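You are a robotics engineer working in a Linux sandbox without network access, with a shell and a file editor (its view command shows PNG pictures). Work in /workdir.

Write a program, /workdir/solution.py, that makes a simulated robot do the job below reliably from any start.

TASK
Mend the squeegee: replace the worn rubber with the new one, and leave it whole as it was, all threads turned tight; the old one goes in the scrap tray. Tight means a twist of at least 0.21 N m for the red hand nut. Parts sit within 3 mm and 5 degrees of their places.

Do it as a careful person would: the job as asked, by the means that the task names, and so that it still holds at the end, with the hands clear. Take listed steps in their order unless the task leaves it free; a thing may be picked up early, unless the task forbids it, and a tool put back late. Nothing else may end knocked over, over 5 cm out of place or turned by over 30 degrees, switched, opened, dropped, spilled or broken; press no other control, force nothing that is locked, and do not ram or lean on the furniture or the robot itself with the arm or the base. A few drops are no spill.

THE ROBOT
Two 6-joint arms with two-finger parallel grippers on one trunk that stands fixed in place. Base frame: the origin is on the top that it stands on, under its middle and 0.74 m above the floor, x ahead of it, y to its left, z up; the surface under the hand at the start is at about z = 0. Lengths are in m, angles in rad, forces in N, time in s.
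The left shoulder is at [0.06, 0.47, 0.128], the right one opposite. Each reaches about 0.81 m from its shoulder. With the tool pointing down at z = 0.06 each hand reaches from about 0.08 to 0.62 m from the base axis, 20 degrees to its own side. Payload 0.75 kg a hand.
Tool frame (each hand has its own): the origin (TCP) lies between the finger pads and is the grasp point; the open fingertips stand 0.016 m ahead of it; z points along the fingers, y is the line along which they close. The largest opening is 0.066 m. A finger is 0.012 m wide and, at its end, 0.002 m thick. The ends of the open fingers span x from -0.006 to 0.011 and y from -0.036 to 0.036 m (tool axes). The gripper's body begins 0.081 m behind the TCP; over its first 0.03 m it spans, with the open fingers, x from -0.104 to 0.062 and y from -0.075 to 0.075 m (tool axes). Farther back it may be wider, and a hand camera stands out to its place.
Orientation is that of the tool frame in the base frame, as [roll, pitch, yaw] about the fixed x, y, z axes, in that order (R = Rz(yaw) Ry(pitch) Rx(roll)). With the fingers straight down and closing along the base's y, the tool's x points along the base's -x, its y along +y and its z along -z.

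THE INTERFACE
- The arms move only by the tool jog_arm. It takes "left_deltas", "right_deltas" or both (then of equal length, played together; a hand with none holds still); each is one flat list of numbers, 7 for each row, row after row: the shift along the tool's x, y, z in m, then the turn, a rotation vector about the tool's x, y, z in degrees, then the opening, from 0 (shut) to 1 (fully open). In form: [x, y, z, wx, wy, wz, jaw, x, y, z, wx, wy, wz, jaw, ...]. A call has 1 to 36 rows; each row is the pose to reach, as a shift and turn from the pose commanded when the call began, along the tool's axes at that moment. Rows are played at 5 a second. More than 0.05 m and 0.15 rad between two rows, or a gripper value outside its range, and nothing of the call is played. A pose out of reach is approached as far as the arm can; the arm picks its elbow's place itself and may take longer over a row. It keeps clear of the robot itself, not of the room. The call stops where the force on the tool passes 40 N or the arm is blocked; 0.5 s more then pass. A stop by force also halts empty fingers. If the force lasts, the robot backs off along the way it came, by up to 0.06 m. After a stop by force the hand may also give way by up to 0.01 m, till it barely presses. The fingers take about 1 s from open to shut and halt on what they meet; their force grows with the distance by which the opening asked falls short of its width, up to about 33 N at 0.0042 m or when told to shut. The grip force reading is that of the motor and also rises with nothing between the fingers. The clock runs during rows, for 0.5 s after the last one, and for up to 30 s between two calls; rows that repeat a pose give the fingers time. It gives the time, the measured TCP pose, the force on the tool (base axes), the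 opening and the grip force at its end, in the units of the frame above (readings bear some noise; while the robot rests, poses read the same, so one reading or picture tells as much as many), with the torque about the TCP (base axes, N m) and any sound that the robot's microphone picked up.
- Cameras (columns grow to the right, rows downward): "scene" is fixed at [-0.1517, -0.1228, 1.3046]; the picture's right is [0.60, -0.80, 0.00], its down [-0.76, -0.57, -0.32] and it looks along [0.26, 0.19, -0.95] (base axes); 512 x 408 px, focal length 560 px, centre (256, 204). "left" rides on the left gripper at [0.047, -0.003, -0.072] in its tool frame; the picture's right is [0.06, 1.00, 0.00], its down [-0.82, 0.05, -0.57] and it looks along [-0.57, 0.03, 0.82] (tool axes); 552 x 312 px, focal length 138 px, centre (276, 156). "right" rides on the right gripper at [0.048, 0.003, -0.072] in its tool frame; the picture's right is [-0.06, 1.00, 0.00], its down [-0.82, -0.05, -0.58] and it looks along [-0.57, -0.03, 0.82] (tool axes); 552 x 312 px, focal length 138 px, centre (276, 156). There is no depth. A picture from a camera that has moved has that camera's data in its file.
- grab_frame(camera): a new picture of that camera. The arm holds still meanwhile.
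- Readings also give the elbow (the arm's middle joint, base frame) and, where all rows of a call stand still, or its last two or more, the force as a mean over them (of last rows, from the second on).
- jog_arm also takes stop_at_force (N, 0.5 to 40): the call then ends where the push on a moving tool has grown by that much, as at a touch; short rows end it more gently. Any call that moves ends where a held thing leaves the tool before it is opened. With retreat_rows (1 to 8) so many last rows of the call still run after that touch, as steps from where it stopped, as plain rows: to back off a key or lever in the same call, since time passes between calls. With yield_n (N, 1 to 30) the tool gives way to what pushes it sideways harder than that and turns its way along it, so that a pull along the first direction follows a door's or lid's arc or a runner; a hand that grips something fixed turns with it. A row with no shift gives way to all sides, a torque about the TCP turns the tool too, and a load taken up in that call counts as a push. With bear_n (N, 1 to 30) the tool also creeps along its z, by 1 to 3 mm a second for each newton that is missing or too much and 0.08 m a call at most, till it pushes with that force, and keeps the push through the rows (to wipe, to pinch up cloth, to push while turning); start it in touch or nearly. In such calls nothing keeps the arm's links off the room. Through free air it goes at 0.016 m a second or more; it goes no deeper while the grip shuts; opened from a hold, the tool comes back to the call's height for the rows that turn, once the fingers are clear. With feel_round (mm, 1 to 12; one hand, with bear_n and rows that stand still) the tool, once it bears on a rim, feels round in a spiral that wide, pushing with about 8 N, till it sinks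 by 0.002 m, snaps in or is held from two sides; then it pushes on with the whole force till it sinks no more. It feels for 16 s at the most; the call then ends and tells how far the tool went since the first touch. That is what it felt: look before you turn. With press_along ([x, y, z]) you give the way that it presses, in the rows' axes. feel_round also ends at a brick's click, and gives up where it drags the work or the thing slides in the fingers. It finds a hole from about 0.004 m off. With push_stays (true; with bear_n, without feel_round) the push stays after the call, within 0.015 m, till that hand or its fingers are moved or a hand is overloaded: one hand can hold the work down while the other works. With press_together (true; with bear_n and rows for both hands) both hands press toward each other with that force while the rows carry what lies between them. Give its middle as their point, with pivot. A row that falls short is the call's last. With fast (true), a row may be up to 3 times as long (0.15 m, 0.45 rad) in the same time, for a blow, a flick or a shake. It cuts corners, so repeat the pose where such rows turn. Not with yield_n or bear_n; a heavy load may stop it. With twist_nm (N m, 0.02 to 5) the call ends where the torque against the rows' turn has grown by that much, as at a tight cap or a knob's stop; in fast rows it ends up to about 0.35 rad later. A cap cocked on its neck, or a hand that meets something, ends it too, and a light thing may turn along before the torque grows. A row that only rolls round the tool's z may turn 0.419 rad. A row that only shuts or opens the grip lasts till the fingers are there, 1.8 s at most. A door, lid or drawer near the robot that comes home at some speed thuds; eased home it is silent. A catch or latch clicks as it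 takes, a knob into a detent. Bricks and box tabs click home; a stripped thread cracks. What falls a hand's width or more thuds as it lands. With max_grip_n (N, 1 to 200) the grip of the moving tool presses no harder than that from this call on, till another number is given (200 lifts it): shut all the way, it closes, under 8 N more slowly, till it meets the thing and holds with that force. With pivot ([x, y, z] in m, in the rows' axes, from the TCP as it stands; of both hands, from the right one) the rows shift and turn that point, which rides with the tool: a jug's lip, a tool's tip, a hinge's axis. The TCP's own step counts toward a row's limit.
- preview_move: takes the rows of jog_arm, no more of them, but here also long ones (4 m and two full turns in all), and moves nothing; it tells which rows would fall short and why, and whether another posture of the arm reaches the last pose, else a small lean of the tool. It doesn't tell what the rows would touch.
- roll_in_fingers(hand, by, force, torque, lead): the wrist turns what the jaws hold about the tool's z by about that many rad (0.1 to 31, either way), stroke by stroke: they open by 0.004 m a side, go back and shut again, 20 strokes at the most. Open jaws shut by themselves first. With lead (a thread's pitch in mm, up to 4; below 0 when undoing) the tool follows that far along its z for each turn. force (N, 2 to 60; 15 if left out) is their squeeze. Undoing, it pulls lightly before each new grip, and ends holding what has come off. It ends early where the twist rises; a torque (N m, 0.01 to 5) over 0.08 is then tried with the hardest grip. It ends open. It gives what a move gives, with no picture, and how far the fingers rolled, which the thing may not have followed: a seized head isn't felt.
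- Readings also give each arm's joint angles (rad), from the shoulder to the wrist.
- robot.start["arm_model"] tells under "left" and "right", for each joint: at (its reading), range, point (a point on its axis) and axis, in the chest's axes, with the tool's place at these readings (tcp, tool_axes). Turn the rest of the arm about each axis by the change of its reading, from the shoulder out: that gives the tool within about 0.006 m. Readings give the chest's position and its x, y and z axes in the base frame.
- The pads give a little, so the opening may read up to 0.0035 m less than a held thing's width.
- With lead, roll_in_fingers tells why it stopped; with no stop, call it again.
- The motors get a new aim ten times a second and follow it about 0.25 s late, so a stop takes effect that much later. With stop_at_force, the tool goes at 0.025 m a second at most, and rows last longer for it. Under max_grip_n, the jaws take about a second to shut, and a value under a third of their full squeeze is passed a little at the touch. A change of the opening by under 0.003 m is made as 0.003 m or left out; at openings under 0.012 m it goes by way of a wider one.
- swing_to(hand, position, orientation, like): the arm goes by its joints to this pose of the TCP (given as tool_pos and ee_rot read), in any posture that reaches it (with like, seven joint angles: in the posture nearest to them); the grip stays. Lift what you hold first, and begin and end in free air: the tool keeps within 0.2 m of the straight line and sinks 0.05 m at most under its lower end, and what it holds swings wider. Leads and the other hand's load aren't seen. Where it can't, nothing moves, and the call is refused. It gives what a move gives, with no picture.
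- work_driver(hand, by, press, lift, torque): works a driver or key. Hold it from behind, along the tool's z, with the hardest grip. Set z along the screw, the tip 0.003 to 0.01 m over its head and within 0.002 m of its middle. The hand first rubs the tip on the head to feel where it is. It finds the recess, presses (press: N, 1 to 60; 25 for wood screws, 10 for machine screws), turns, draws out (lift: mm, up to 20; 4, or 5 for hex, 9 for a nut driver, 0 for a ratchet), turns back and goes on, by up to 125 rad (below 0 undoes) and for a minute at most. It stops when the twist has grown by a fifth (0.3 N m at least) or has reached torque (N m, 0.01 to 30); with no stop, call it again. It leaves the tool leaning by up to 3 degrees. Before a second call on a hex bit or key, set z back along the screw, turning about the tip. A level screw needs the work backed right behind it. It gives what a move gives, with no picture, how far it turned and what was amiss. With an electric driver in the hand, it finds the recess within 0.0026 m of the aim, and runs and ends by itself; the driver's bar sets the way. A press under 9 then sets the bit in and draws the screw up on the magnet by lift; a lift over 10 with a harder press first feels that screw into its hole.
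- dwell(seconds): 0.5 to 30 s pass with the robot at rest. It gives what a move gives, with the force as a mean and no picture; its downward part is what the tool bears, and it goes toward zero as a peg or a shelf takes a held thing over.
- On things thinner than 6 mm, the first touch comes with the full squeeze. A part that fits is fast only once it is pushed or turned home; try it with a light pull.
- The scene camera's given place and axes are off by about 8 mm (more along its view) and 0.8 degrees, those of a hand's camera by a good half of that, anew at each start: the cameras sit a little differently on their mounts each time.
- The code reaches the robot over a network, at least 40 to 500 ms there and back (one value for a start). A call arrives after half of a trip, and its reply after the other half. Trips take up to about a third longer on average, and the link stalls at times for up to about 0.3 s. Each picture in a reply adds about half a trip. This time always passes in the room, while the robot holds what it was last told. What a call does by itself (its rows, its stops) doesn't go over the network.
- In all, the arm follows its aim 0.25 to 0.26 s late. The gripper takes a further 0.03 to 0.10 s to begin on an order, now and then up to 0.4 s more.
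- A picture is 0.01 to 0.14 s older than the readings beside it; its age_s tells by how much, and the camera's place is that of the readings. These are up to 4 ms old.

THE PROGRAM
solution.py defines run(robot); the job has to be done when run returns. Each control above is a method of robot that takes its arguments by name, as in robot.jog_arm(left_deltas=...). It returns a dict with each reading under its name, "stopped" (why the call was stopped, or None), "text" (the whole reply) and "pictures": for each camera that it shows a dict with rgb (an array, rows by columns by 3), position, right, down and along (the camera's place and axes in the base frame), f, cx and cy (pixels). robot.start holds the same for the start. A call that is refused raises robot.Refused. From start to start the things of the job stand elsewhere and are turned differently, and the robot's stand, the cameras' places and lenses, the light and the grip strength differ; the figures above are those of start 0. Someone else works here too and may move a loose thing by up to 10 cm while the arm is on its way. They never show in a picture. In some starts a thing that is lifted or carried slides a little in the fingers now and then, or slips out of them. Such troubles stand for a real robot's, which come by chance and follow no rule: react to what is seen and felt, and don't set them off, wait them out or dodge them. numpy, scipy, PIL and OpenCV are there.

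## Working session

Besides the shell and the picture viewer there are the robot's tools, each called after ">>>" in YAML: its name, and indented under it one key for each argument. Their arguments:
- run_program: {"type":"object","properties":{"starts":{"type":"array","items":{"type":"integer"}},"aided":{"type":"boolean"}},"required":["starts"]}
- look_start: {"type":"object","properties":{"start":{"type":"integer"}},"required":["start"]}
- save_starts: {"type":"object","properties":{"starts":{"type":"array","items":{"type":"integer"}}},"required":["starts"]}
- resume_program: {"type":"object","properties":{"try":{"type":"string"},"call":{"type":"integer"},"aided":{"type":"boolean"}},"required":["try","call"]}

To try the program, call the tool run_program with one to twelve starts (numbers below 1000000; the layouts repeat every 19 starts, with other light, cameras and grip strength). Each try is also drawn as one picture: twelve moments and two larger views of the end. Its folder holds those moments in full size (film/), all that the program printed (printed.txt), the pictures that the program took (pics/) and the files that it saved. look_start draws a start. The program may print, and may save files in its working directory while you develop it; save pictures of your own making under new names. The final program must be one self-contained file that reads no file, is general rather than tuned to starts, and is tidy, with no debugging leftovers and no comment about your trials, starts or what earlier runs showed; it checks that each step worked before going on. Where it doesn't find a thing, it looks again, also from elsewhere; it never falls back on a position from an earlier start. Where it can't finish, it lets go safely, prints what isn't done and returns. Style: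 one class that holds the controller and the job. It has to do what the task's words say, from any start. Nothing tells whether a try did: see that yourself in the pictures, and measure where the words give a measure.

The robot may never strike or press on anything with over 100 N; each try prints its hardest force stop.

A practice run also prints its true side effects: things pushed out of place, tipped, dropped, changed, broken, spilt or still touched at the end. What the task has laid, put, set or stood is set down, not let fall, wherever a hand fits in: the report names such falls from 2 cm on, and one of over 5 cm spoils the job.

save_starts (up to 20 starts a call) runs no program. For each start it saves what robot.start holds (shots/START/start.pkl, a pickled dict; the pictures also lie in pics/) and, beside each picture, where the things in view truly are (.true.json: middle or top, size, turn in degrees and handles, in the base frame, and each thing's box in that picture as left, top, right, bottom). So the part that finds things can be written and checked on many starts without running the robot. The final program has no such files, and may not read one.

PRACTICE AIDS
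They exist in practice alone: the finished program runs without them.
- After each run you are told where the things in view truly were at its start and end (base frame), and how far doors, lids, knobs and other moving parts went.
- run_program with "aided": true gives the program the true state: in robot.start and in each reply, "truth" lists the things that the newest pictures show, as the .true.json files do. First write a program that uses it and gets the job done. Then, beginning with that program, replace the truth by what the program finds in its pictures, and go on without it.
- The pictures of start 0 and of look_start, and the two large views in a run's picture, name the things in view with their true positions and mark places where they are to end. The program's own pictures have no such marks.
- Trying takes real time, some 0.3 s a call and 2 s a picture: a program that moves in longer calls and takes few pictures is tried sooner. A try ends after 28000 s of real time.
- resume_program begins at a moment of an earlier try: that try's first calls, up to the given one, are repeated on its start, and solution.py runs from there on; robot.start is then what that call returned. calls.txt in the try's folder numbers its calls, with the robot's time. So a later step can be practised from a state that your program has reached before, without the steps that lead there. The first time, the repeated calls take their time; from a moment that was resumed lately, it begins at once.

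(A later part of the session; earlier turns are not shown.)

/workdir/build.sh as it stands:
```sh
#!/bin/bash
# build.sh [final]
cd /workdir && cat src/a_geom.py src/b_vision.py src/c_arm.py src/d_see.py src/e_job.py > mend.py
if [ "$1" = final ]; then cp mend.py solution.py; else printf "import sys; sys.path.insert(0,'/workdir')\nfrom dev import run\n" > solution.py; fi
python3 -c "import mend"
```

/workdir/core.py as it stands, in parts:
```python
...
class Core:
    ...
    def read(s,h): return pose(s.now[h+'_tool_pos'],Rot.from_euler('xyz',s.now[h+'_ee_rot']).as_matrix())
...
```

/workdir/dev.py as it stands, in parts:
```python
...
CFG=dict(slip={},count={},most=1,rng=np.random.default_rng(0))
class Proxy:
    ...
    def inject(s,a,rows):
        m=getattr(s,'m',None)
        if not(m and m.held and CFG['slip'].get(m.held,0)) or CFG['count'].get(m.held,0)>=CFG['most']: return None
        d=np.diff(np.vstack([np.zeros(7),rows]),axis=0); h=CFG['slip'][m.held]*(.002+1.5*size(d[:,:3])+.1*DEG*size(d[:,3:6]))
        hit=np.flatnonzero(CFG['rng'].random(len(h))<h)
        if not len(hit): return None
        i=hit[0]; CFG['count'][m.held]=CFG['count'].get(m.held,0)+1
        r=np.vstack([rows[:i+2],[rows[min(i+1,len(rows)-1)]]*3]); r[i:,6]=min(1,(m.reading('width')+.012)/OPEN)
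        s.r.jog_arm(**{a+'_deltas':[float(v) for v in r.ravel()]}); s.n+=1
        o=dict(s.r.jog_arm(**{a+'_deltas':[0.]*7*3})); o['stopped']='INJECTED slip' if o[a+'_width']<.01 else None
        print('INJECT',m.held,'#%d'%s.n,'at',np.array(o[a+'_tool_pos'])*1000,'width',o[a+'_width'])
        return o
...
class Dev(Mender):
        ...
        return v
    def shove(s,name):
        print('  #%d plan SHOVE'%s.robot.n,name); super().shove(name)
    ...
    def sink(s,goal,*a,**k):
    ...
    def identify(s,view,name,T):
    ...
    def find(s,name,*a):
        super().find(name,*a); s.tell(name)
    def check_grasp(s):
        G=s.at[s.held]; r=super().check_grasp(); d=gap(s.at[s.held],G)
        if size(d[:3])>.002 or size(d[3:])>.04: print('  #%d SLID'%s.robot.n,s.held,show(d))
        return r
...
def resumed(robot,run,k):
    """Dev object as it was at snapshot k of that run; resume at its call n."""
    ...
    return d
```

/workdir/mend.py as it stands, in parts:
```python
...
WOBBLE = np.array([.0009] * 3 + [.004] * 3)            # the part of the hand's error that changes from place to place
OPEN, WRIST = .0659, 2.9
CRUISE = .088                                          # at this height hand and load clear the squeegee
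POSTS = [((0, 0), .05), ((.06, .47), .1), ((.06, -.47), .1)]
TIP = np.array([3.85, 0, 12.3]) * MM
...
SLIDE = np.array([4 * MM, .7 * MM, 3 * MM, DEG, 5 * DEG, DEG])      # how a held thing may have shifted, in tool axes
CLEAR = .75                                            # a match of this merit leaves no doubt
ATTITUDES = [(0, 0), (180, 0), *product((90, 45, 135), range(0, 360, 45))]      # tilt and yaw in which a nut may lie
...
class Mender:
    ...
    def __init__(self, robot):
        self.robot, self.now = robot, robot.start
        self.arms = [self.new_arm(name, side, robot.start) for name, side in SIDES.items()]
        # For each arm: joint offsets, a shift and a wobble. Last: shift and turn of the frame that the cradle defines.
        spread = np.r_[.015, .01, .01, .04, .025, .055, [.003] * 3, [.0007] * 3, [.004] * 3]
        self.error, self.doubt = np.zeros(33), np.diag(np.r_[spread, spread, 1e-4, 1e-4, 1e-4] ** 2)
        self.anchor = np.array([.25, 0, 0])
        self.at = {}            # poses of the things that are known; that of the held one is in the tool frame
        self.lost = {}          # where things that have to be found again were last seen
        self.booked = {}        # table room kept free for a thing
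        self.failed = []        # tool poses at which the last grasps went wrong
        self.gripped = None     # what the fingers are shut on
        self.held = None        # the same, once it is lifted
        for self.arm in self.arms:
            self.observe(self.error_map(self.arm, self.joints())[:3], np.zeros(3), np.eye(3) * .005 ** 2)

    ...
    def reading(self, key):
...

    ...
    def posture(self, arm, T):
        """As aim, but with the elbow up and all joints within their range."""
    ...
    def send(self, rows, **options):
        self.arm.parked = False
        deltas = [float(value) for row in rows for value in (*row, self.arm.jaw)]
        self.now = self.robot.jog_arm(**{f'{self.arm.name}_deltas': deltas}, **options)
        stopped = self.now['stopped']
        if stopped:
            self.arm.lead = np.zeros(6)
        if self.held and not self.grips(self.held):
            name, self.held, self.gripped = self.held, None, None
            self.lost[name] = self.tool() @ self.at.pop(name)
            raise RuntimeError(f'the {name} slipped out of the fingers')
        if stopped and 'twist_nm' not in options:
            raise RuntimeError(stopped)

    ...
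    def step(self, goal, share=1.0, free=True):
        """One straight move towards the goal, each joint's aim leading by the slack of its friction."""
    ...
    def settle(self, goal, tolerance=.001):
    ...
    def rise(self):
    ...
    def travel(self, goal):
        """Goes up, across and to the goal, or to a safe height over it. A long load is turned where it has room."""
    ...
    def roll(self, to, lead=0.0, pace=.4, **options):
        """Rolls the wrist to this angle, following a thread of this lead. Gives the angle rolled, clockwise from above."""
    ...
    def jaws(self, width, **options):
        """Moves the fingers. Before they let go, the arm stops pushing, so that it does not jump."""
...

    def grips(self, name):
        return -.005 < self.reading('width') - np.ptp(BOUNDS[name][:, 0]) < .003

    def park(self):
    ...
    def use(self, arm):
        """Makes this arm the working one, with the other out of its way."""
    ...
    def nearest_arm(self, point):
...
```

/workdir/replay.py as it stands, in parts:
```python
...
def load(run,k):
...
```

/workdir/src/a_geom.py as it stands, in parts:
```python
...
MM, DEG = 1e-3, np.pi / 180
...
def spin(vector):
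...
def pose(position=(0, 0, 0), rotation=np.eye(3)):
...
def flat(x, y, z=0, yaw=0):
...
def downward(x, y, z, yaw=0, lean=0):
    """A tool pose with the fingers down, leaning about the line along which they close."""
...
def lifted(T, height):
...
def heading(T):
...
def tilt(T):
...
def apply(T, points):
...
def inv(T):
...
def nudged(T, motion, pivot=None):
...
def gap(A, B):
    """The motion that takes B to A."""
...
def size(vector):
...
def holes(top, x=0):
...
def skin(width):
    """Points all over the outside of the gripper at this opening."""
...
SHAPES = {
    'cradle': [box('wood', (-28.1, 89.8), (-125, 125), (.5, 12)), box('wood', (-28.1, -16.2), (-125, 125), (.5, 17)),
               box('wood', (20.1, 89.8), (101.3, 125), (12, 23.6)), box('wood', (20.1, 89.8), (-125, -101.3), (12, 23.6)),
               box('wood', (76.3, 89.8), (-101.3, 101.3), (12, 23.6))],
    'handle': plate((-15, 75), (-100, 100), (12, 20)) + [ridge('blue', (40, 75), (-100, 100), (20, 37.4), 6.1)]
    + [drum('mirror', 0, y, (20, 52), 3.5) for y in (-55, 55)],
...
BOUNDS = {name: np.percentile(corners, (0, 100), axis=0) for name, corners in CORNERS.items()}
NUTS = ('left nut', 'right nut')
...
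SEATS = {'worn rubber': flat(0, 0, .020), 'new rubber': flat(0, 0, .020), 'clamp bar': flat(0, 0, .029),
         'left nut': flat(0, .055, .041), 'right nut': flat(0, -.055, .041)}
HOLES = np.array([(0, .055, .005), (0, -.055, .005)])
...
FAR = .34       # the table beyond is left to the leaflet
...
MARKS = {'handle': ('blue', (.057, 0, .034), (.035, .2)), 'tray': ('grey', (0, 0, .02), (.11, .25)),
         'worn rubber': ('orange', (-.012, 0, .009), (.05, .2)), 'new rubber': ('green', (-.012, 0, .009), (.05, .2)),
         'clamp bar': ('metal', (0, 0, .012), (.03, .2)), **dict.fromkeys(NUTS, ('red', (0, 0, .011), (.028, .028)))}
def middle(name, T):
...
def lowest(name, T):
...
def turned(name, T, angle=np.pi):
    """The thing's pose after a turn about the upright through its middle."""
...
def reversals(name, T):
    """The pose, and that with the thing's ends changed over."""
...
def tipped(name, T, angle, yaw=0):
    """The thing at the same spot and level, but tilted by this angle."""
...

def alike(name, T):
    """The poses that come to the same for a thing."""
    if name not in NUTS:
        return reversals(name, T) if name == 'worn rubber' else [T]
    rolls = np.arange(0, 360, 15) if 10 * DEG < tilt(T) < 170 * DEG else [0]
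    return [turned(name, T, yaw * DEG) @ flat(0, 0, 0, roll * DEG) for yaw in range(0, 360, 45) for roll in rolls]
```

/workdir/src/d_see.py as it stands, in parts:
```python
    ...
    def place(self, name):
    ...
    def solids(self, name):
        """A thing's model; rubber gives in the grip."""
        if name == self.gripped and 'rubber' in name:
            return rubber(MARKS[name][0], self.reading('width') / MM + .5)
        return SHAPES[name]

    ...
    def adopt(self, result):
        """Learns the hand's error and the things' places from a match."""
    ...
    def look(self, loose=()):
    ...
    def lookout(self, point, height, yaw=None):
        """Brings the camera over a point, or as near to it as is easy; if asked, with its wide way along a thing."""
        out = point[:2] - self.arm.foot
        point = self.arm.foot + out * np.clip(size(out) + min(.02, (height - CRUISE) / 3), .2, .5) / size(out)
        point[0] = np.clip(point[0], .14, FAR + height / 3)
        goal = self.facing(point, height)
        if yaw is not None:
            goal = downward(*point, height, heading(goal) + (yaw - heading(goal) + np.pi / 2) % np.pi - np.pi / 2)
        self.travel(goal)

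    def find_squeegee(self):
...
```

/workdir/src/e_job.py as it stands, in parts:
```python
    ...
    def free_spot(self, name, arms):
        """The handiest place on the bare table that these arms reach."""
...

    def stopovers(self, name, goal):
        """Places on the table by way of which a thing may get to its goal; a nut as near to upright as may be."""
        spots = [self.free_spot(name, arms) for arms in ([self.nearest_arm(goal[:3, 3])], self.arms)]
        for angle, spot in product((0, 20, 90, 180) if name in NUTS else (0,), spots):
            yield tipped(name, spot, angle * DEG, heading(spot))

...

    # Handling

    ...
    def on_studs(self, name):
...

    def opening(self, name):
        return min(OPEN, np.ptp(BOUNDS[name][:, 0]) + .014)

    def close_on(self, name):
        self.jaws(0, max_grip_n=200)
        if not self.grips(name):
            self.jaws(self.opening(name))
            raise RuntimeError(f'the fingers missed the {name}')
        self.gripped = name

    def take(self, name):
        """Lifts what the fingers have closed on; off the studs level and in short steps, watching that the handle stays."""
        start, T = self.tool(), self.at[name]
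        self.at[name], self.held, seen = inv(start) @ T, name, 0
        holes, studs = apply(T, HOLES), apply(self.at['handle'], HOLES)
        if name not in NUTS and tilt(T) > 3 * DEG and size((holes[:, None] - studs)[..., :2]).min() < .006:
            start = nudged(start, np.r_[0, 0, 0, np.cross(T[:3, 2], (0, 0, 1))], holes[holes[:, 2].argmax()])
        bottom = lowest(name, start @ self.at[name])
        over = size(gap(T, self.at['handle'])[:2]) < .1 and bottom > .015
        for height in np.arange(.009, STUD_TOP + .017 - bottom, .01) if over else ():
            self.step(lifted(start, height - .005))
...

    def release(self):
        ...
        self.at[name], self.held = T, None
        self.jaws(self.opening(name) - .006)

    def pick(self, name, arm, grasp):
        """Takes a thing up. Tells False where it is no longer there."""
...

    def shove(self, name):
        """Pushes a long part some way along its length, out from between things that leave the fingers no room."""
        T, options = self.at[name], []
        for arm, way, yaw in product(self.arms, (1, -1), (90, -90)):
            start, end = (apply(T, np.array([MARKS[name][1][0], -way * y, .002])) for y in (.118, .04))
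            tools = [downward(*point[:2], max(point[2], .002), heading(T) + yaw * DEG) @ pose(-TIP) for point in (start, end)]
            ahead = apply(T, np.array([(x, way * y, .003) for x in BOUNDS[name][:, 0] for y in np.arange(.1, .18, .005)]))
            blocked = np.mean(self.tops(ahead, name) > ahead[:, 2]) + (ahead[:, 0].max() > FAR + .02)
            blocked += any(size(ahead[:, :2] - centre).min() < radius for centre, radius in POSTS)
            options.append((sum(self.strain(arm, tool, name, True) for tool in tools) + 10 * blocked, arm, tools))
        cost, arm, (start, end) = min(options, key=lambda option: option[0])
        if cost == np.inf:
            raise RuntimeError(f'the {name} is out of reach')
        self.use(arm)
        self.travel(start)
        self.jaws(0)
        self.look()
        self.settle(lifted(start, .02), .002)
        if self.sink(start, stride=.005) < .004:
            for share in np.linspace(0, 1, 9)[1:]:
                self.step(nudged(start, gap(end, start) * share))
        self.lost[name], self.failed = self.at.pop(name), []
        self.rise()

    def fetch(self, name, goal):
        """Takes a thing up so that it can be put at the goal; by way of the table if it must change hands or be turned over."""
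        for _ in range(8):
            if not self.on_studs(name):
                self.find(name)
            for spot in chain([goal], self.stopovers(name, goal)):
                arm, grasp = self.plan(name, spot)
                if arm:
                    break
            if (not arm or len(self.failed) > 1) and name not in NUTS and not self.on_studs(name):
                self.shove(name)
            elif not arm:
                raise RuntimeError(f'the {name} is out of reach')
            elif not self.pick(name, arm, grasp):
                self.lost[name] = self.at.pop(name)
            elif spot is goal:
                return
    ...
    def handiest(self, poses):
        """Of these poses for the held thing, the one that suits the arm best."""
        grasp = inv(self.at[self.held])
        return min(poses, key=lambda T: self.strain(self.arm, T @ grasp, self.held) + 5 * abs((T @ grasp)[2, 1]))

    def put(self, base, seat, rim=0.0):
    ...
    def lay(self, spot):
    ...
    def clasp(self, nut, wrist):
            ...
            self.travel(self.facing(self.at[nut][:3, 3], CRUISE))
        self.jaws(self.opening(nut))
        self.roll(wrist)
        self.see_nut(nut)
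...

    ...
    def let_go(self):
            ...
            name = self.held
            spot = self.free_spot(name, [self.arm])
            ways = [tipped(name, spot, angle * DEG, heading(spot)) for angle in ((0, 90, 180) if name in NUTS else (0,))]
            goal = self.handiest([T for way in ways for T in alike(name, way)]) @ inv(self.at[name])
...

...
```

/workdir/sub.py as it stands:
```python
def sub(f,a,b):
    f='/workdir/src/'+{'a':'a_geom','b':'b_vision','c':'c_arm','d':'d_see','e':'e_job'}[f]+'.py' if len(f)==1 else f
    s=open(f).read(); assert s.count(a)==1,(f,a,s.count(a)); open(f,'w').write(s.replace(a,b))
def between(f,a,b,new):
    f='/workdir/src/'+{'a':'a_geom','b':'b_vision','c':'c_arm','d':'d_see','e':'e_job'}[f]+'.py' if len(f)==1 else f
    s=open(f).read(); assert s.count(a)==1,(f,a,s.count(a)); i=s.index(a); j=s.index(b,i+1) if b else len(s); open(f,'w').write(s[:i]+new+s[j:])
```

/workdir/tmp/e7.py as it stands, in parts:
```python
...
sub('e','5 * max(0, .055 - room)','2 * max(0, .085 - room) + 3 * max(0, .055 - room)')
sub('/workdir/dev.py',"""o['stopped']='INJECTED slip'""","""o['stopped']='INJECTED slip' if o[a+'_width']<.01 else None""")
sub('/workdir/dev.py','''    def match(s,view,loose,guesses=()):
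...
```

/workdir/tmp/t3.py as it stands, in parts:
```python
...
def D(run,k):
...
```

```bash
cd /workdir && python3 - <<'EOF'
from sub import *
sub('a', '''def alike(name, T):''', '''def girth(name, grasp):
    """How wide a thing is between the fingers, with the tool at this pose in its frame."""
    return np.ptp(BOUNDS[name][:, 2 if abs(grasp[2, 1]) > .7 else 0])


def alike(name, T):''')
sub('c', '''        self.held = None        # the same, once it is lifted
''', '''        self.held = None        # the same, once it is lifted
        self.girth = 0.0        # how wide that is between the fingers
''')
sub('c', "if self.held and not self.grips(self.held):", "if self.held and not self.grips():")
sub('c', '''    def grips(self, name):
        return -.005 < self.reading('width') - np.ptp(BOUNDS[name][:, 0]) < .003
''', '''    def grips(self):
        return -.005 < self.reading('width') - self.girth < .003
''')
sub('c', "OPEN, WRIST = .0659, 2.9\n", "OPEN, WRIST = .0659, 2.9\nPLAY = .014                                            # how much wider than a thing the fingers come down on it\n")
sub('d', "if name == self.gripped and 'rubber' in name:", "if name == self.gripped and 'rubber' in name and self.girth > .04:")
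between('e', '''    def stopovers(self''', '''    # Handling''', '''    def stopovers(self, name, crews):
        """Poses on the table, each in reach of one of these sets of arms, at which a thing may be let go; the level ones first."""
        spots = [self.free_spot(name, arms) for arms in crews]
        for angle, spot in product((0, 20, 90, 180) if name in NUTS else (0, 55, -55), spots):
            yield tipped(name, spot, angle * DEG, heading(spot))

    def strain(self, arm, T, name, width):
        """How awkward a tool pose at a thing is for an arm, with the fingers this wide; endless where it is impossible."""
        points = apply(T, skin(width))
        if tilt(T) < 122 * DEG or abs(T[2, 1]) > .65 or points[:, 2].min() < -.001:
            return np.inf
        body = skin(width)[:, 2] < -.08
        room = min(np.min([size(points[:, :2] - centre) - radius + .018 * body for centre, radius in POSTS]),
                   (FAR + .078 + .6 * points[body, 2] - points[body, 0]).min())
        tops = self.tops((points + AROUND[:, None]).reshape(-1, 3), name).reshape(len(AROUND), -1)
        clear = (points[:, 2] - tops).min(1)
        if room < 0 or clear[0] < -.002:
            return np.inf
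        try:
            angles = self.posture(arm, T)
            self.posture(arm, lifted(T, max(0, CRUISE - T[2, 3])))
        except RuntimeError:
            return np.inf
        cramped = 300 * max(0, .0015 - clear[0]) + .8 * (clear[1:6].min() < -.003) + .3 * (clear[6:].min() < -.003)
        return (.1 * abs(angles[5]) + 20 * max(0, abs(angles[5]) - 2.8) + 4 * max(0, 1 - angles[2])
                + 4 * max(0, .5 - angles[4]) + 40 * max(0, .048 - room) + 2 * size(T[:2, 2]) + cramped)

    def grasps(self, name):
        """Tool poses at which the fingers would hold a thing, each with what speaks against it, the best first."""
        T, options = self.at[name], []
        if name in NUTS:
            base = flat(*middle(name, T), np.arctan2(T[1, 2], T[0, 2]) if size(T[:2, 2]) > .1 else heading(T))
            for yaw, lean, depth in product(range(0, 360, 45), (0, 12, -12, 24, -24, 35, -35, 44, -44, -52), (5.3, 3, 1)):
                tool = base @ downward(0, 0, 0, yaw * DEG, lean * DEG) @ pose(-TIP + (TIP[0] * (lean == 0), 0, depth * MM))
                if abs(tool[:3, 1] @ T[:3, 2]) < .2:
                    options.append((abs(lean) / 30 + (5.3 - depth) / 5, tool))
        else:
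            (low, high), x = BOUNDS[name], MARKS[name][1][0]
            holds = [(0, pose((x, 0, .002))), (1, pose((x, 0, .005)))]          # by its edges, and below by its faces
            holds += [(2 - steep / 90, pose((edge - side * .014, 0, high[2] / 2), spin((0, side * steep * DEG, 0))))
                      for steep in (90, 70) for side, edge in ((-1, low[0]), (1, high[0]))]
            for (cost, hold), yaw, lean, along in product(holds, (90, -90), (0, 12, -12, 24, -24, -36), range(-75, 76, 25)):
                tool = T @ hold @ downward(0, along * MM, abs(lean) / 9 * MM, yaw * DEG, lean * DEG) @ pose(-TIP)
                options.append((cost + abs(lean) / 15 + abs(along) / 20, tool))
        options = [(cost + 1.5 * sum(size(gap(tool, bad) * (1, 1, 1, .05, .05, .05)) < .012 for bad in self.failed), tool)
                   for cost, tool in options]
        return sorted(options, key=lambda option: option[0])

    def plan(self, name, goal):
        """The arm and the grasp (the tool's pose in the thing's frame) that serve best at both ends, if any does."""
        best, ends, upright = (np.inf, None, None), alike(name, goal), .9 if lowest(name, goal) > .019 else .55
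        for (cost, tool), arm in product(self.grasps(name), self.arms):
            if cost > best[0] - .3:
                break
            grasp = inv(self.at[name]) @ tool
            tools, width = [T @ grasp for T in ends if (T @ grasp)[2, 2] < -upright], girth(name, grasp) + PLAY
            cost += self.strain(arm, tool, name, width) if tools else np.inf
            if cost < best[0]:
                slant = min(abs(T[2, 1]) for T in tools) + .05
                cost += min(self.strain(arm, T, name, width) for T in tools if abs(T[2, 1]) < slant)
                best = min(best, (cost, arm, grasp), key=lambda option: option[0])
        return best[1:]

''')
sub('c', "CLEAR = .75 ", "AROUND = np.array([(0, 0, 0)] + [(r * np.cos(a), r * np.sin(a), 0) for r in (.003, .008) for a in np.arange(5) * 72 * DEG])\nCLEAR = .75 ")
between('e', '''    def opening(self, name):''', '''        self.gripped = name''', '''    def hooked(self, name):
        """Whether a hole of a long part is at a stud."""
        apart = apply(self.place(name), HOLES)[:, None] - apply(self.at['handle'], HOLES)
        return name not in NUTS and size(apart[..., :2]).min() < .008

    def close_on(self, name):
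        self.jaws(0, max_grip_n=200)
        if not self.grips():
            self.jaws(self.girth + PLAY)
            raise RuntimeError(f'the fingers missed the {name}')
''')
sub('e', '''        holes, studs = apply(T, HOLES), apply(self.at['handle'], HOLES)
        if name not in NUTS and tilt(T) > 3 * DEG and size((holes[:, None] - studs)[..., :2]).min() < .006:
            start = nudged(start, np.r_[0, 0, 0, np.cross(T[:3, 2], (0, 0, 1))], holes[holes[:, 2].argmax()])
''', '''        if self.hooked(name) and tilt(T) > 3 * DEG and self.girth > .02:
            start = nudged(start, np.r_[0, 0, 0, np.cross(T[:3, 2], (0, 0, 1))], max(apply(T, HOLES), key=lambda hole: hole[2]))
''')
sub('e', "self.jaws(self.opening(name) - .006)", "self.jaws(self.girth + PLAY / 2 + .001)")
sub('e', '''        self.jaws(self.opening(name))
        self.settle(lifted(self.at[name] @ grasp''', '''        self.girth = girth(name, grasp)
        self.jaws(self.girth + PLAY)
        self.settle(lifted(self.at[name] @ grasp''')
between('e', '''    def shove(self, name):''', '''    def check_grasp''', '''    def shove(self, name):
        """Pushes a thing some way, a long one along its length, out from where the fingers have no room to hold it."""
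        T, length, options = self.at[name], BOUNDS[name][1, 1], []
        ways = reversals(name, T)
        if name in NUTS:
            ways = [flat(*middle(name, T)[:2], lowest(name, T) + .003, yaw * DEG) for yaw in range(0, 360, 30)]
        for way in ways if not self.hooked(name) else ():
            ends = apply(way, np.array([(MARKS[name][1][0], y - length, .002) for y in (-.018, .06)]))
            ahead = apply(way, np.array([(x, length + y, .003) for x in BOUNDS[name][:, 0] for y in np.arange(0, .08, .005)]))
            blocked = np.mean(self.tops(ahead, name) > ahead[:, 2]) + (ahead[:, 0].max() > FAR + .02)
            blocked += any(size(ahead[:, :2] - centre).min() < radius for centre, radius in POSTS)
            for arm, yaw, lean in product(self.arms, range(0, 360, 90), (0, 35, -35)):
                tools = [downward(x, y, max(z, 0) + .002 + abs(lean) * 1e-4, heading(way) + yaw * DEG, lean * DEG) @ pose(-TIP)
                         for x, y, z in ends]
                options.append((sum(self.strain(arm, tool, name, 0) for tool in tools) + 10 * blocked, arm, tools))
        cost, arm, (start, end) = min(options + [(1e6, None, (T, T))], key=lambda option: option[0])
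        self.failed.clear()
        if not arm:
            raise RuntimeError(f'the {name} is out of reach')
        self.use(arm)
        self.travel(start)
        self.jaws(0)
        self.look()
        self.settle(lifted(start, .02), .002)
        self.lost[name] = self.at.pop(name)
        for share in np.linspace(0, 1, 14)[1:] if self.sink(start, stride=.005) < .004 else ():
            goal = nudged(start, gap(end, start) * share)
            self.step(goal, free=False)
            if size(gap(goal, self.tool())[:3]) > .007:
                self.step(nudged(self.tool(), gap(start, end) / 10))
                break
        self.rise()

    def fetch(self, name, goal):
        """Takes a thing up so that it can be put at the goal; by way of the table if it must change hands or be turned."""
        for _ in range(8):
            if not self.on_studs(name):
                self.find(name)
            for spot in chain([goal], self.stopovers(name, [[self.nearest_arm(goal[:3, 3])], self.arms])):
                arm, grasp = self.plan(name, spot)
                if arm:
                    break
            if not arm or (len(self.failed) > 1 and not self.hooked(name)):
                self.shove(name)
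            elif not self.pick(name, arm, grasp):
                self.lost[name] = self.at.pop(name)
            elif spot is goal:
                return
            else:
                self.lay(spot)
        raise RuntimeError(f'the {name} cannot be got hold of')

''')
sub('e', '''        grasp = inv(self.at[self.held])
        return min(poses, key=lambda T: self.strain(self.arm, T @ grasp, self.held) + 5 * abs((T @ grasp)[2, 1]))
''', '''        grasp, width = inv(self.at[self.held]), self.girth + PLAY
        return min(poses, key=lambda T: self.strain(self.arm, T @ grasp, self.held, width) + 5 * abs((T @ grasp)[2, 1]))
''')
sub('e', '''        self.jaws(self.opening(nut))
        self.roll(wrist)''', '''        self.girth = girth(nut, np.eye(4))
        self.jaws(self.girth + PLAY)
        self.roll(wrist)''')
sub('e', "                        self.jaws(self.opening(nut))\n", "                        self.jaws(self.girth + PLAY)\n")
between('e', '''            spot = self.free_spot(name, [self.arm])
            ways =''', '''            self.travel(goal)
            self.sink(goal, depth=.01''', '''            goal = self.handiest([T for way in self.stopovers(name, [[self.arm]]) for T in alike(name, way)]) @ inv(self.at[name])
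''')
EOF
python3 - <<'EOF'
import re
s=open('/workdir/dev.py').read()
a=s.index("        d=np.diff(np.vstack([np.zeros(7),rows])"); b=s.index("        if not len(hit): return None")
s=s[:a]+'''        d=np.diff(np.vstack([np.zeros(7),rows]),axis=0)
        if CFG.get('early'):
            if getattr(s,'carry',None) is not m.carry: s.carry=m.carry; s.path=0; s.when=CFG['rng'].uniform(.04,.2) if CFG['rng'].random()<CFG['slip'][m.held] else 1e9
            run=s.path+np.cumsum(size(d[:,:3])); s.path=run[-1]; hit=np.flatnonzero(run>s.when)
        else:
            h=CFG['slip'][m.held]*(.002+1.5*size(d[:,:3])+.1*DEG*size(d[:,3:6])); hit=np.flatnonzero(CFG['rng'].random(len(h))<h)
'''+s[b:]
s=s.replace("    def shove(s,name):","""    def take(s,name):
        s.carry=object(); super().take(name)
    def put_on(s,name):
        if name in NUTS and CFG.get('short'): print('Not done: nuts (cut short)'); return
        super().put_on(name)
    def shove(s,name):""")
open('/workdir/dev.py','w').write(s)
EOF
cat > stress.sh <<'EOF'
#!/bin/bash
# stress.sh nut bar rubber seed [more python]
cd /workdir && ./build.sh && cat > solution.py <<END
import sys; sys.path.insert(0,'/workdir')
from dev import run, CFG
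CFG['slip']={'left nut':$1,'right nut':$1,'clamp bar':$2,'worn rubber':$3,'new rubber':$3}; CFG['seed']=$4
CFG.update($5)
END
EOF
./build.sh; cat > tmp/t7.py <<'EOF'
import sys; sys.path.insert(0,'/workdir'); sys.path.insert(0,'/workdir/tmp')
from t3 import *
for a in sys.argv[1:]:
    run,k,name=a.split(':'); name=[x for x in SHAPES if x.startswith(name)][0]
    m=D(run,int(k)); T=m.lost.pop(name,m.at.get(name,flat(.2,.6))); m.at.pop(name,None); print(a,end=' '); m.girth=0; m.failed=[]
    r=m.identify(m.view,name,T); m.adopt(r); print(m.hooked(name))
    goal=m.at['tray']@flat(.012,0,.004) if 'worn' in name else m.at['handle']@lifted(SEATS[name],.007*(name in NUTS))
    for spot in chain([goal],m.stopovers(name,[[m.nearest_arm(goal[:3,3])],m.arms])):
        a,g=m.plan(name,spot)
        if a: print('girth',girth(name,g),'tool tilt',180-tilt(m.at[name]@g)/DEG); break
EOF
python3 tmp/t7.py 034_start203:{99,102}:new 034_start207:36:left 033_start205:91:new 028_start7:113:worn 028_start1:118:new
```

```text
034_start203:99:new   #446 v099 l identify new rubber merit 0.81 (0.87/0.87) fits 14 5s [273.8  -1.8  39.6] yaw 0 tilt 58 | true [268.  -1.  41.] yaw 0 tilt 58
True
  plan new rubber to [286.3  -0.6  20. ] tilt 0 None 0.0s
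  plan new rubber to [ 280. -320.    0.] tilt 0 None 0.0s
  plan new rubber to [220.  40.   0.] tilt 0 None 0.0s
  plan new rubber to [ 267.5 -320.    10.6] tilt 55 None 0.0s
  plan new rubber to [207.5  40.   10.6] tilt 55 None 0.0s
  plan new rubber to [ 282.3 -320.    30.3] tilt 55 right tip [-1.   0.   4.5] yaw 90 lean -1 0.5s
girth 0.00905 tool tilt 12.123828741237162
034_start203:102:new   #468 v102 r identify new rubber merit 0.90 (0.97/0.95) fits 3 1s [255.4  -6.8  33.9] yaw 20 tilt 54 | true [250.  -7.  35.] yaw 20 tilt 53
True
  plan new rubber to [286.3  -0.3  20. ] tilt 0 None 0.0s
  plan new rubber to [ 280. -320.    0.] tilt 0 None 0.0s
  plan new rubber to [220.  40.   0.] tilt 0 None 0.0s
  plan new rubber to [ 267.5 -320.    10.6] tilt 55 None 0.0s
  plan new rubber to [207.5  40.   10.6] tilt 55 None 0.0s
  plan new rubber to [ 282.3 -320.    30.3] tilt 55 right tip [0.3 0.  5. ] yaw 108 lean -4 1.7s
girth 0.00905 tool tilt 16.614641552733616
034_start207:36:left   #152 v036 r identify left nut merit 0.83 (0.89/0.89) fits 3 1s [ 47.  -32.1  15.5] yaw -68 tilt 88 | true [ 50. -31.  15.] yaw 113 tilt 90
False
  plan left nut to [229.1   3.4  48. ] tilt 0 None 0.0s
  plan left nut to [100. 120.   0.] tilt 0 None 0.3s
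  plan left nut to [120.  60.   0.] tilt 0 None 0.3s
  plan left nut to [ 96.2 120.    2.6] tilt 20 None 0.7s
  plan left nut to [116.2  60.    2.6] tilt 20 None 0.7s
  plan left nut to [ 89.  120.   14.7] tilt 90 None 1.4s
  plan left nut to [109.   60.   14.7] tilt 90 None 1.4s
  plan left nut to [100.  120.   16.1] tilt 180 None 0.3s
  plan left nut to [120.   60.   16.1] tilt 180 None 0.3s
033_start205:91:new   #414 v091 l identify new rubber merit 0.89 (0.96/0.95) fits 5 2s [265.5   2.7  45.4] yaw -1 tilt 20 | true [267.  -2.  46.] yaw 0 tilt 21
True
  plan new rubber to [278.7   4.7  20. ] tilt 0 right tip [-12.  -0.   2.] yaw 89 lean 1 0.1s
girth 0.05 tool tilt 19.64777941343985
028_start7:113:worn   #476 v113 r identify worn rubber merit 0.76 (0.83/0.80) fits 3 1s [233.  -96.1  13.7] yaw -1 tilt 27 | true [235. -97.  14.] yaw 0 tilt 24
False
  plan worn rubber to [187.5 178.6   4. ] tilt 0 None 0.9s
  plan worn rubber to [ 60. 200.   0.] tilt 0 None 0.9s
  plan worn rubber to [100.  60.   0.] tilt 0 None 0.9s
  plan worn rubber to [ 47.5 200.   10.6] tilt 55 None 0.4s
  plan worn rubber to [87.5 60.  10.6] tilt 55 None 0.4s
  plan worn rubber to [ 62.3 200.   30.3] tilt 55 None 0.4s
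  plan worn rubber to [102.3  60.   30.3] tilt 55 None 0.4s
028_start1:118:new   #529 v118 r identify new rubber merit 0.85 (0.91/0.91) fits 3 1s [182.9 -45.   15. ] yaw -1 tilt 24 | true [185. -42.  15.] yaw -2 tilt 22
False
  plan new rubber to [229.4 -52.   20. ] tilt 0 left tip [-12.   75.    6.3] yaw -91 lean -11 2.8s
girth 0.05 tool tilt 26.56755467419191
```

```bash
cd /workdir && python3 - <<'EOF'
from sub import *
sub('e', '''        points = apply(T, skin(width))
        if tilt(T) < 122 * DEG or abs(T[2, 1]) > .65 or points[:, 2].min() < -.001:
            return np.inf
        body = skin(width)[:, 2] < -.08
''', '''        body = skin(width)[:, 2] < -.08
        points = apply(T, skin(width)) - np.outer(body, (0, 0, .008))
        if tilt(T) < 122 * DEG or points[:, 2].min() < -.001:
            return np.inf
''')
sub('e', '''            holds = [(0, pose((x, 0, .002))), (1, pose((x, 0, .005)))]          # by its edges, and below by its faces
            holds += [(2 - steep / 90, pose((edge - side * .014, 0, high[2] / 2), spin((0, side * steep * DEG, 0))))
                      for steep in (90, 70) for side, edge in ((-1, low[0]), (1, high[0]))]
            for (cost, hold), yaw, lean, along in product(holds, (90, -90), (0, 12, -12, 24, -24, -36), range(-75, 76, 25)):
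''', '''            by_edges = [(0, pose((x, 0, .002))), (1, pose((x, 0, .005)))]
            by_faces = [(1, pose((edge - side * .014, 0, high[2] / 2), spin((0, side * np.pi / 2, 0))))
                        for side, edge in ((-1, low[0]), (1, high[0]))]
            leans, places = (0, 12, -12, 24, -24, -36), range(-75, 76, 25)
            for (cost, hold), yaw, lean, along in product(by_edges + by_faces, (90, -90), leans, places):
''')
sub('e', '''        """Whether a hole of a long part is at a stud."""
        apart = apply(self.place(name), HOLES)[:, None] - apply(self.at['handle'], HOLES)
        return name not in NUTS and size(apart[..., :2]).min() < .008
''', '''        """Whether a hole of a part is at a stud."""
        apart = apply(self.place(name), HOLES * (name not in NUTS))[:, None] - apply(self.at['handle'], HOLES)
        return size(apart[..., :2]).min() < .008
''')
sub('e', "if self.hooked(name) and tilt(T) > 3 * DEG and self.girth > .02:", "if name not in NUTS and self.hooked(name) and tilt(T) > 3 * DEG and self.girth > .02:")
EOF
./stress.sh 0 .7 .7 2 "early=1,short=1,most=2"; python3 tmp/t7.py 034_start203:{99,102}:new | grep -v None
```

```text
034_start203:99:new   #446 v099 l identify new rubber merit 0.81 (0.87/0.87) fits 14 4s [273.8  -1.8  39.6] yaw 0 tilt 58 | true [268.  -1.  41.] yaw 0 tilt 58
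True
  plan new rubber to [286.3  -0.6  20. ] tilt 0 left tip [-12.  -0.   5.] yaw -91 lean 1 0.6s
girth 0.05 tool tilt 57.91001191472522
034_start203:102:new   #468 v102 r identify new rubber merit 0.90 (0.97/0.95) fits 3 1s [255.4  -6.8  33.9] yaw 20 tilt 54 | true [250.  -7.  35.] yaw 20 tilt 53
True
  plan new rubber to [286.3  -0.3  20. ] tilt 0 right tip [-12.  -0.   2.] yaw 120 lean 8 0.4s
girth 0.05 tool tilt 54.093938951243445
```

>>> resume_program:
  try: "034_start203"
  call: 1
  aided: true

```text
start 203: the program crashed; ended at 3 s after 0 calls; force stops 0; side effects: none; picture: runs/035_start203/film.png
truly, at the start (base frame, m): new rubber middle [0.265, -0.263, 0.005], turned -47.0 degrees; clamp bar middle [0.28, 0.0, 0.035], turned -90.0 degrees; red hand nut middle [0.28, 0.055, 0.049], turned -90.0 degrees; red hand nut middle [0.28, -0.055, 0.049], turned -90.0 degrees; worn rubber middle [0.268, 0.0, 0.025], turned -90.0 degrees; scrap tray top [0.325, 0.341, 0.004], turned -117.0 degrees; squeegee handle middle [0.31, 0.0, 0.032], turned -90.0 degrees; leaflet middle [0.558, -0.124, 0.133], turned -89.0 degrees; scrap tray middle [0.325, 0.341, 0.015], turned -117.0 degrees
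truly, at the end (base frame, m): new rubber middle [0.265, -0.263, 0.005], turned -47.0 degrees; clamp bar middle [0.28, 0.0, 0.035], turned -90.0 degrees; red hand nut middle [0.28, 0.055, 0.049], turned -90.0 degrees; red hand nut middle [0.28, -0.055, 0.049], turned -90.0 degrees; worn rubber middle [0.268, 0.0, 0.025], turned -90.0 degrees; scrap tray top [0.325, 0.341, 0.004], turned -117.0 degrees; squeegee handle middle [0.31, 0.0, 0.032], turned -90.0 degrees; scrap tray middle [0.325, 0.341, 0.015], turned -117.0 degrees; leaflet middle [0.558, -0.124, 0.133], turned -89.0 degrees
Traceback (most recent call last):
  File "/workdir/dev.py", line 104, in run
    CFG['rng']=np.random.default_rng(int(abs(next(iter(robot.start['pictures'].values()))['rgb'].astype(float).sum()))+CFG.get('seed',0)); CFG['count']={}
                                             ~~~~^^^^^^^^^^^^^^^^^^^^^^^^^^^^^^^^^^^^^^^^
StopIteration
```

```bash
cd /workdir && python3 - <<'EOF'
from sub import *
sub('e', "product(by_edges + by_faces, (90, -90), leans, places):", "product(holds, (90, -90), leans, places):")
sub('e', "            leans, places = (0, 12, -12, 24, -24, -36), range(-75, 76, 25)\n", "            holds, leans, places = by_edges if tilt(T) < 42 * DEG else by_faces, (0, 12, -12, 24, -24, -36), range(-75, 76, 25)\n")
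s=open('dev.py').read()
s=s.replace("int(abs(next(iter(robot.start['pictures'].values()))['rgb'].astype(float).sum()))+CFG.get('seed',0)","int(sum(p['rgb'].astype(float).sum() for p in list((robot.start.get('pictures') or {}).values())[:1]))+CFG.get('seed',0)")
open('dev.py','w').write(s)
EOF
./build.sh; cat > probe.sh <<'EOF'
#!/bin/bash
# probe.sh run k "steps python"
cd /workdir && ./build.sh && cat > solution.py <<END
import sys; sys.path.insert(0,'/workdir')
import dev
from dev import *
def run(robot):
    def go():
        d=dev.resumed(robot,'$1',$2); d.girth=getattr(d,'girth',0); d.failed=[]
        $3
    dev.run(robot,go)
END
python3 -c "
import replay; print('call', replay.load('$1',$2).n)"
EOF
chmod +x probe.sh; ./probe.sh 034_start203 99 "d.persist(d.put_on,'new rubber')"
```

```text
call 446
```

>>> resume_program:
  try: "034_start203"
  call: 446
  aided: true

```text
start 203: the program ran to its end; ended at 840 s after 80 calls; force stops 0; side effects: none; picture: runs/036_start203/film.png
truly, at the start (base frame, m): new rubber middle [0.265, -0.263, 0.005], turned -47.0 degrees; clamp bar middle [0.28, 0.0, 0.035], turned -90.0 degrees; red hand nut middle [0.28, 0.055, 0.049], turned -90.0 degrees; red hand nut middle [0.28, -0.055, 0.049], turned -90.0 degrees; worn rubber middle [0.268, 0.0, 0.025], turned -90.0 degrees; scrap tray top [0.325, 0.341, 0.004], turned -117.0 degrees; squeegee handle middle [0.31, 0.0, 0.032], turned -90.0 degrees; leaflet middle [0.558, -0.124, 0.133], turned -89.0 degrees; scrap tray middle [0.325, 0.341, 0.015], turned -117.0 degrees
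truly, at the end (base frame, m): new rubber middle [0.268, 0.0, 0.025], turned -91.0 degrees; clamp bar middle [0.153, -0.017, 0.006], turned -88.0 degrees; red hand nut middle [0.176, 0.18, 0.008], turned -114.0 degrees; red hand nut middle [0.071, -0.196, 0.008], turned -166.0 degrees; worn rubber middle [0.325, 0.342, 0.009], turned 62.0 degrees; scrap tray top [0.326, 0.34, 0.004], turned -117.0 degrees; squeegee handle middle [0.31, 0.001, 0.032], turned -90.0 degrees; scrap tray middle [0.326, 0.34, 0.015], turned -117.0 degrees; leaflet middle [0.558, -0.124, 0.133], turned -89.0 degrees
injected {} twists [] slips 0
```

```bash
cd /workdir && cut -c1-200 runs/036_start203/dev.txt | grep -v "^  AT" | head -30; ./stress.sh 0 .7 .7 2 "early=1,short=1,most=2"
```

```text
#446 t=726 STEP put_on new rubber
  #448 v100 l identify new rubber merit 0.79 (0.90/0.79) fits 3 1s [274.1  -0.2  39.9] yaw -0 tilt 60 | true [268.  -1.  41.] yaw 0 tilt 58
  #452 v101 r identify new rubber merit 0.88 (0.95/0.92) fits 3 1s [274.2  -0.9  40. ] yaw -0 tilt 60 | true [268.  -1.  41.] yaw 0 tilt 58
  plan new rubber to [286.2  -0.5  20. ] tilt 0 None 0.0s
  plan new rubber to [ 280. -320.    0.] tilt 0 None 0.0s
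  plan new rubber to [220.  40.   0.] tilt 0 None 0.0s
  plan new rubber to [ 267.5 -320.    10.6] tilt 55 None 0.0s
  plan new rubber to [207.5  40.   10.6] tilt 55 None 0.0s
  plan new rubber to [ 282.3 -320.    30.3] tilt 55 right tip [ 0.3 -0.   4.5] yaw 90 lean -10 1.1s
  #456 v102.1 r still_there [-1.2 -0.2  0.1] [0.1 0.2 0.1] crade 0.93/0.86 hande 0.87/0.79 leftt 0.83/0.83 clamr 0.96/0.79 trayy 0.59/0.51 wornr 0.87/0.67 new r 0.92/0.85
  #459 v103.1 r still_there [-0.6  0.4 -0.1] [0.  0.  0.1] crade 0.88/0.00 hande 0.94/0.88 clamr 0.97/0.83 trayy 0.74/0.58 wornr 0.11/0.00 new r 0.97/0.83
  #463 sink left 0.4 [-0.4 -0.1  0.4] [ 0.1  0.4 -0. ] [4.6, 6.5, 2.2]
  #464 v104.1 r pick [-0.2  0.3  0. ] [-0. -0. -0.] crade 0.84/0.67 hande 0.92/0.86 clamr 0.97/0.83 trayy 0.75/0.52 wornr 0.64/0.00 new r 0.93/0.00
  #466 v105.1 r still_there [-0.4  0.2  0.1] [-0.  0.  0.] crade 0.82/0.00 hande 0.83/0.58 clamr 0.97/0.83 trayy 0.60/0.00 new r 0.92/0.60
  #470 v106.1 r check_grasp [-0.2 -0.1  0.1] [0.  0.  0.1] leftt 0.56/0.00 right 0.83/0.78 trayy 0.56/0.33 new r 0.94/0.60
  #470 v106.2 r check_grasp [-0.2 -0.1  0.1] [0.  0.  0.1] leftt 0.56/0.00 right 0.83/0.78 trayy 0.56/0.33 new r 0.94/0.60
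  #470 v106.3 r check_grasp [-0.2 -0.1  0.1] [0.  0.  0.1] leftt 0.56/0.00 right 0.83/0.78 trayy 0.56/0.33 new r 0.94/0.60
  #470 v106.4 r check_grasp [-0.2 -0.1  0.1] [0.  0.  0.1] leftt 0.56/0.00 right 0.83/0.78 trayy 0.56/0.33 new r 0.94/0.60
  #473 v107.1 r check_grasp [-0.3 -0.   0.3] [0.1 0.  0.1] crade 0.69/0.00 hande 0.73/0.67 right 0.82/0.78 trayy 0.75/0.71 new r 0.94/0.60
  #473 v107.2 r check_grasp [-0.3 -0.   0.3] [0.1 0.  0.1] crade 0.69/0.00 hande 0.73/0.67 right 0.82/0.78 trayy 0.75/0.71 new r 0.94/0.60
  #473 v107.3 r check_grasp [-0.3 -0.   0.3] [0.1 0.  0.1] crade 0.69/0.00 hande 0.73/0.67 right 0.82/0.78 trayy 0.75/0.71 new r 0.94/0.60
  #473 v107.4 r check_grasp [-0.3 -0.   0.3] [0.1 0.  0.1] crade 0.69/0.00 hande 0.73/0.67 right 0.82/0.78 trayy 0.75/0.71 new r 0.94/0.60
  #473 SLID new rubber [-2.7 -0.   0.4] [ 0.   0.6 -0. ]
  #477 sink left -0.0 [ 0.   0.1 -0. ] [0.2 0.  0.1] [-5.8, -2.4, -0.2]
  #485 v108 r identify new rubber merit 0.96 (0.97/0.95) fits 4 2s [ 289.4 -323.7    4.5] yaw 0 tilt 0 | true [ 283. -323.    5.] yaw 0 tilt 0
  plan new rubber to [286.2  -0.5  20. ] tilt 0 right tip [-12.   0.   2.] yaw 90 lean -0 0.1s
  #488 v109.1 r still_there [-0.  -0.6 -0.5] [0.  0.1 0. ] crade 0.93/0.92 hande 0.94/0.93 leftt 0.78/0.50 clamr 0.89/0.78 trayy 0.70/0.68 wornr 0.43/0.00 new r 0.98/0.93
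  #495 v110.1 r still_there [-0.  -0.4 -0.2] [-0.   0.1 -0. ] crade 0.91/0.81 hande 0.86/0.82 leftt 0.76/0.67 clamr 0.87/0.71 trayy 0.62/0.45 wornr 0.20/0.00 new r 0.98/0.94
  #499 sink left 0.2 [-0.9 -0.7  0.2] [-0.4  0.1 -0.1] [1.9, -0.7, 4.4]
  #500 v111.1 r pick [ 0.1 -0.  -0.1] [-0.   0.1 -0. ] crade 0.92/0.90 hande 0.92/0.90 leftt 0.76/0.62 clamr 0.87/0.67 trayy 0.55/0.00 new r 0.97/0.95
```

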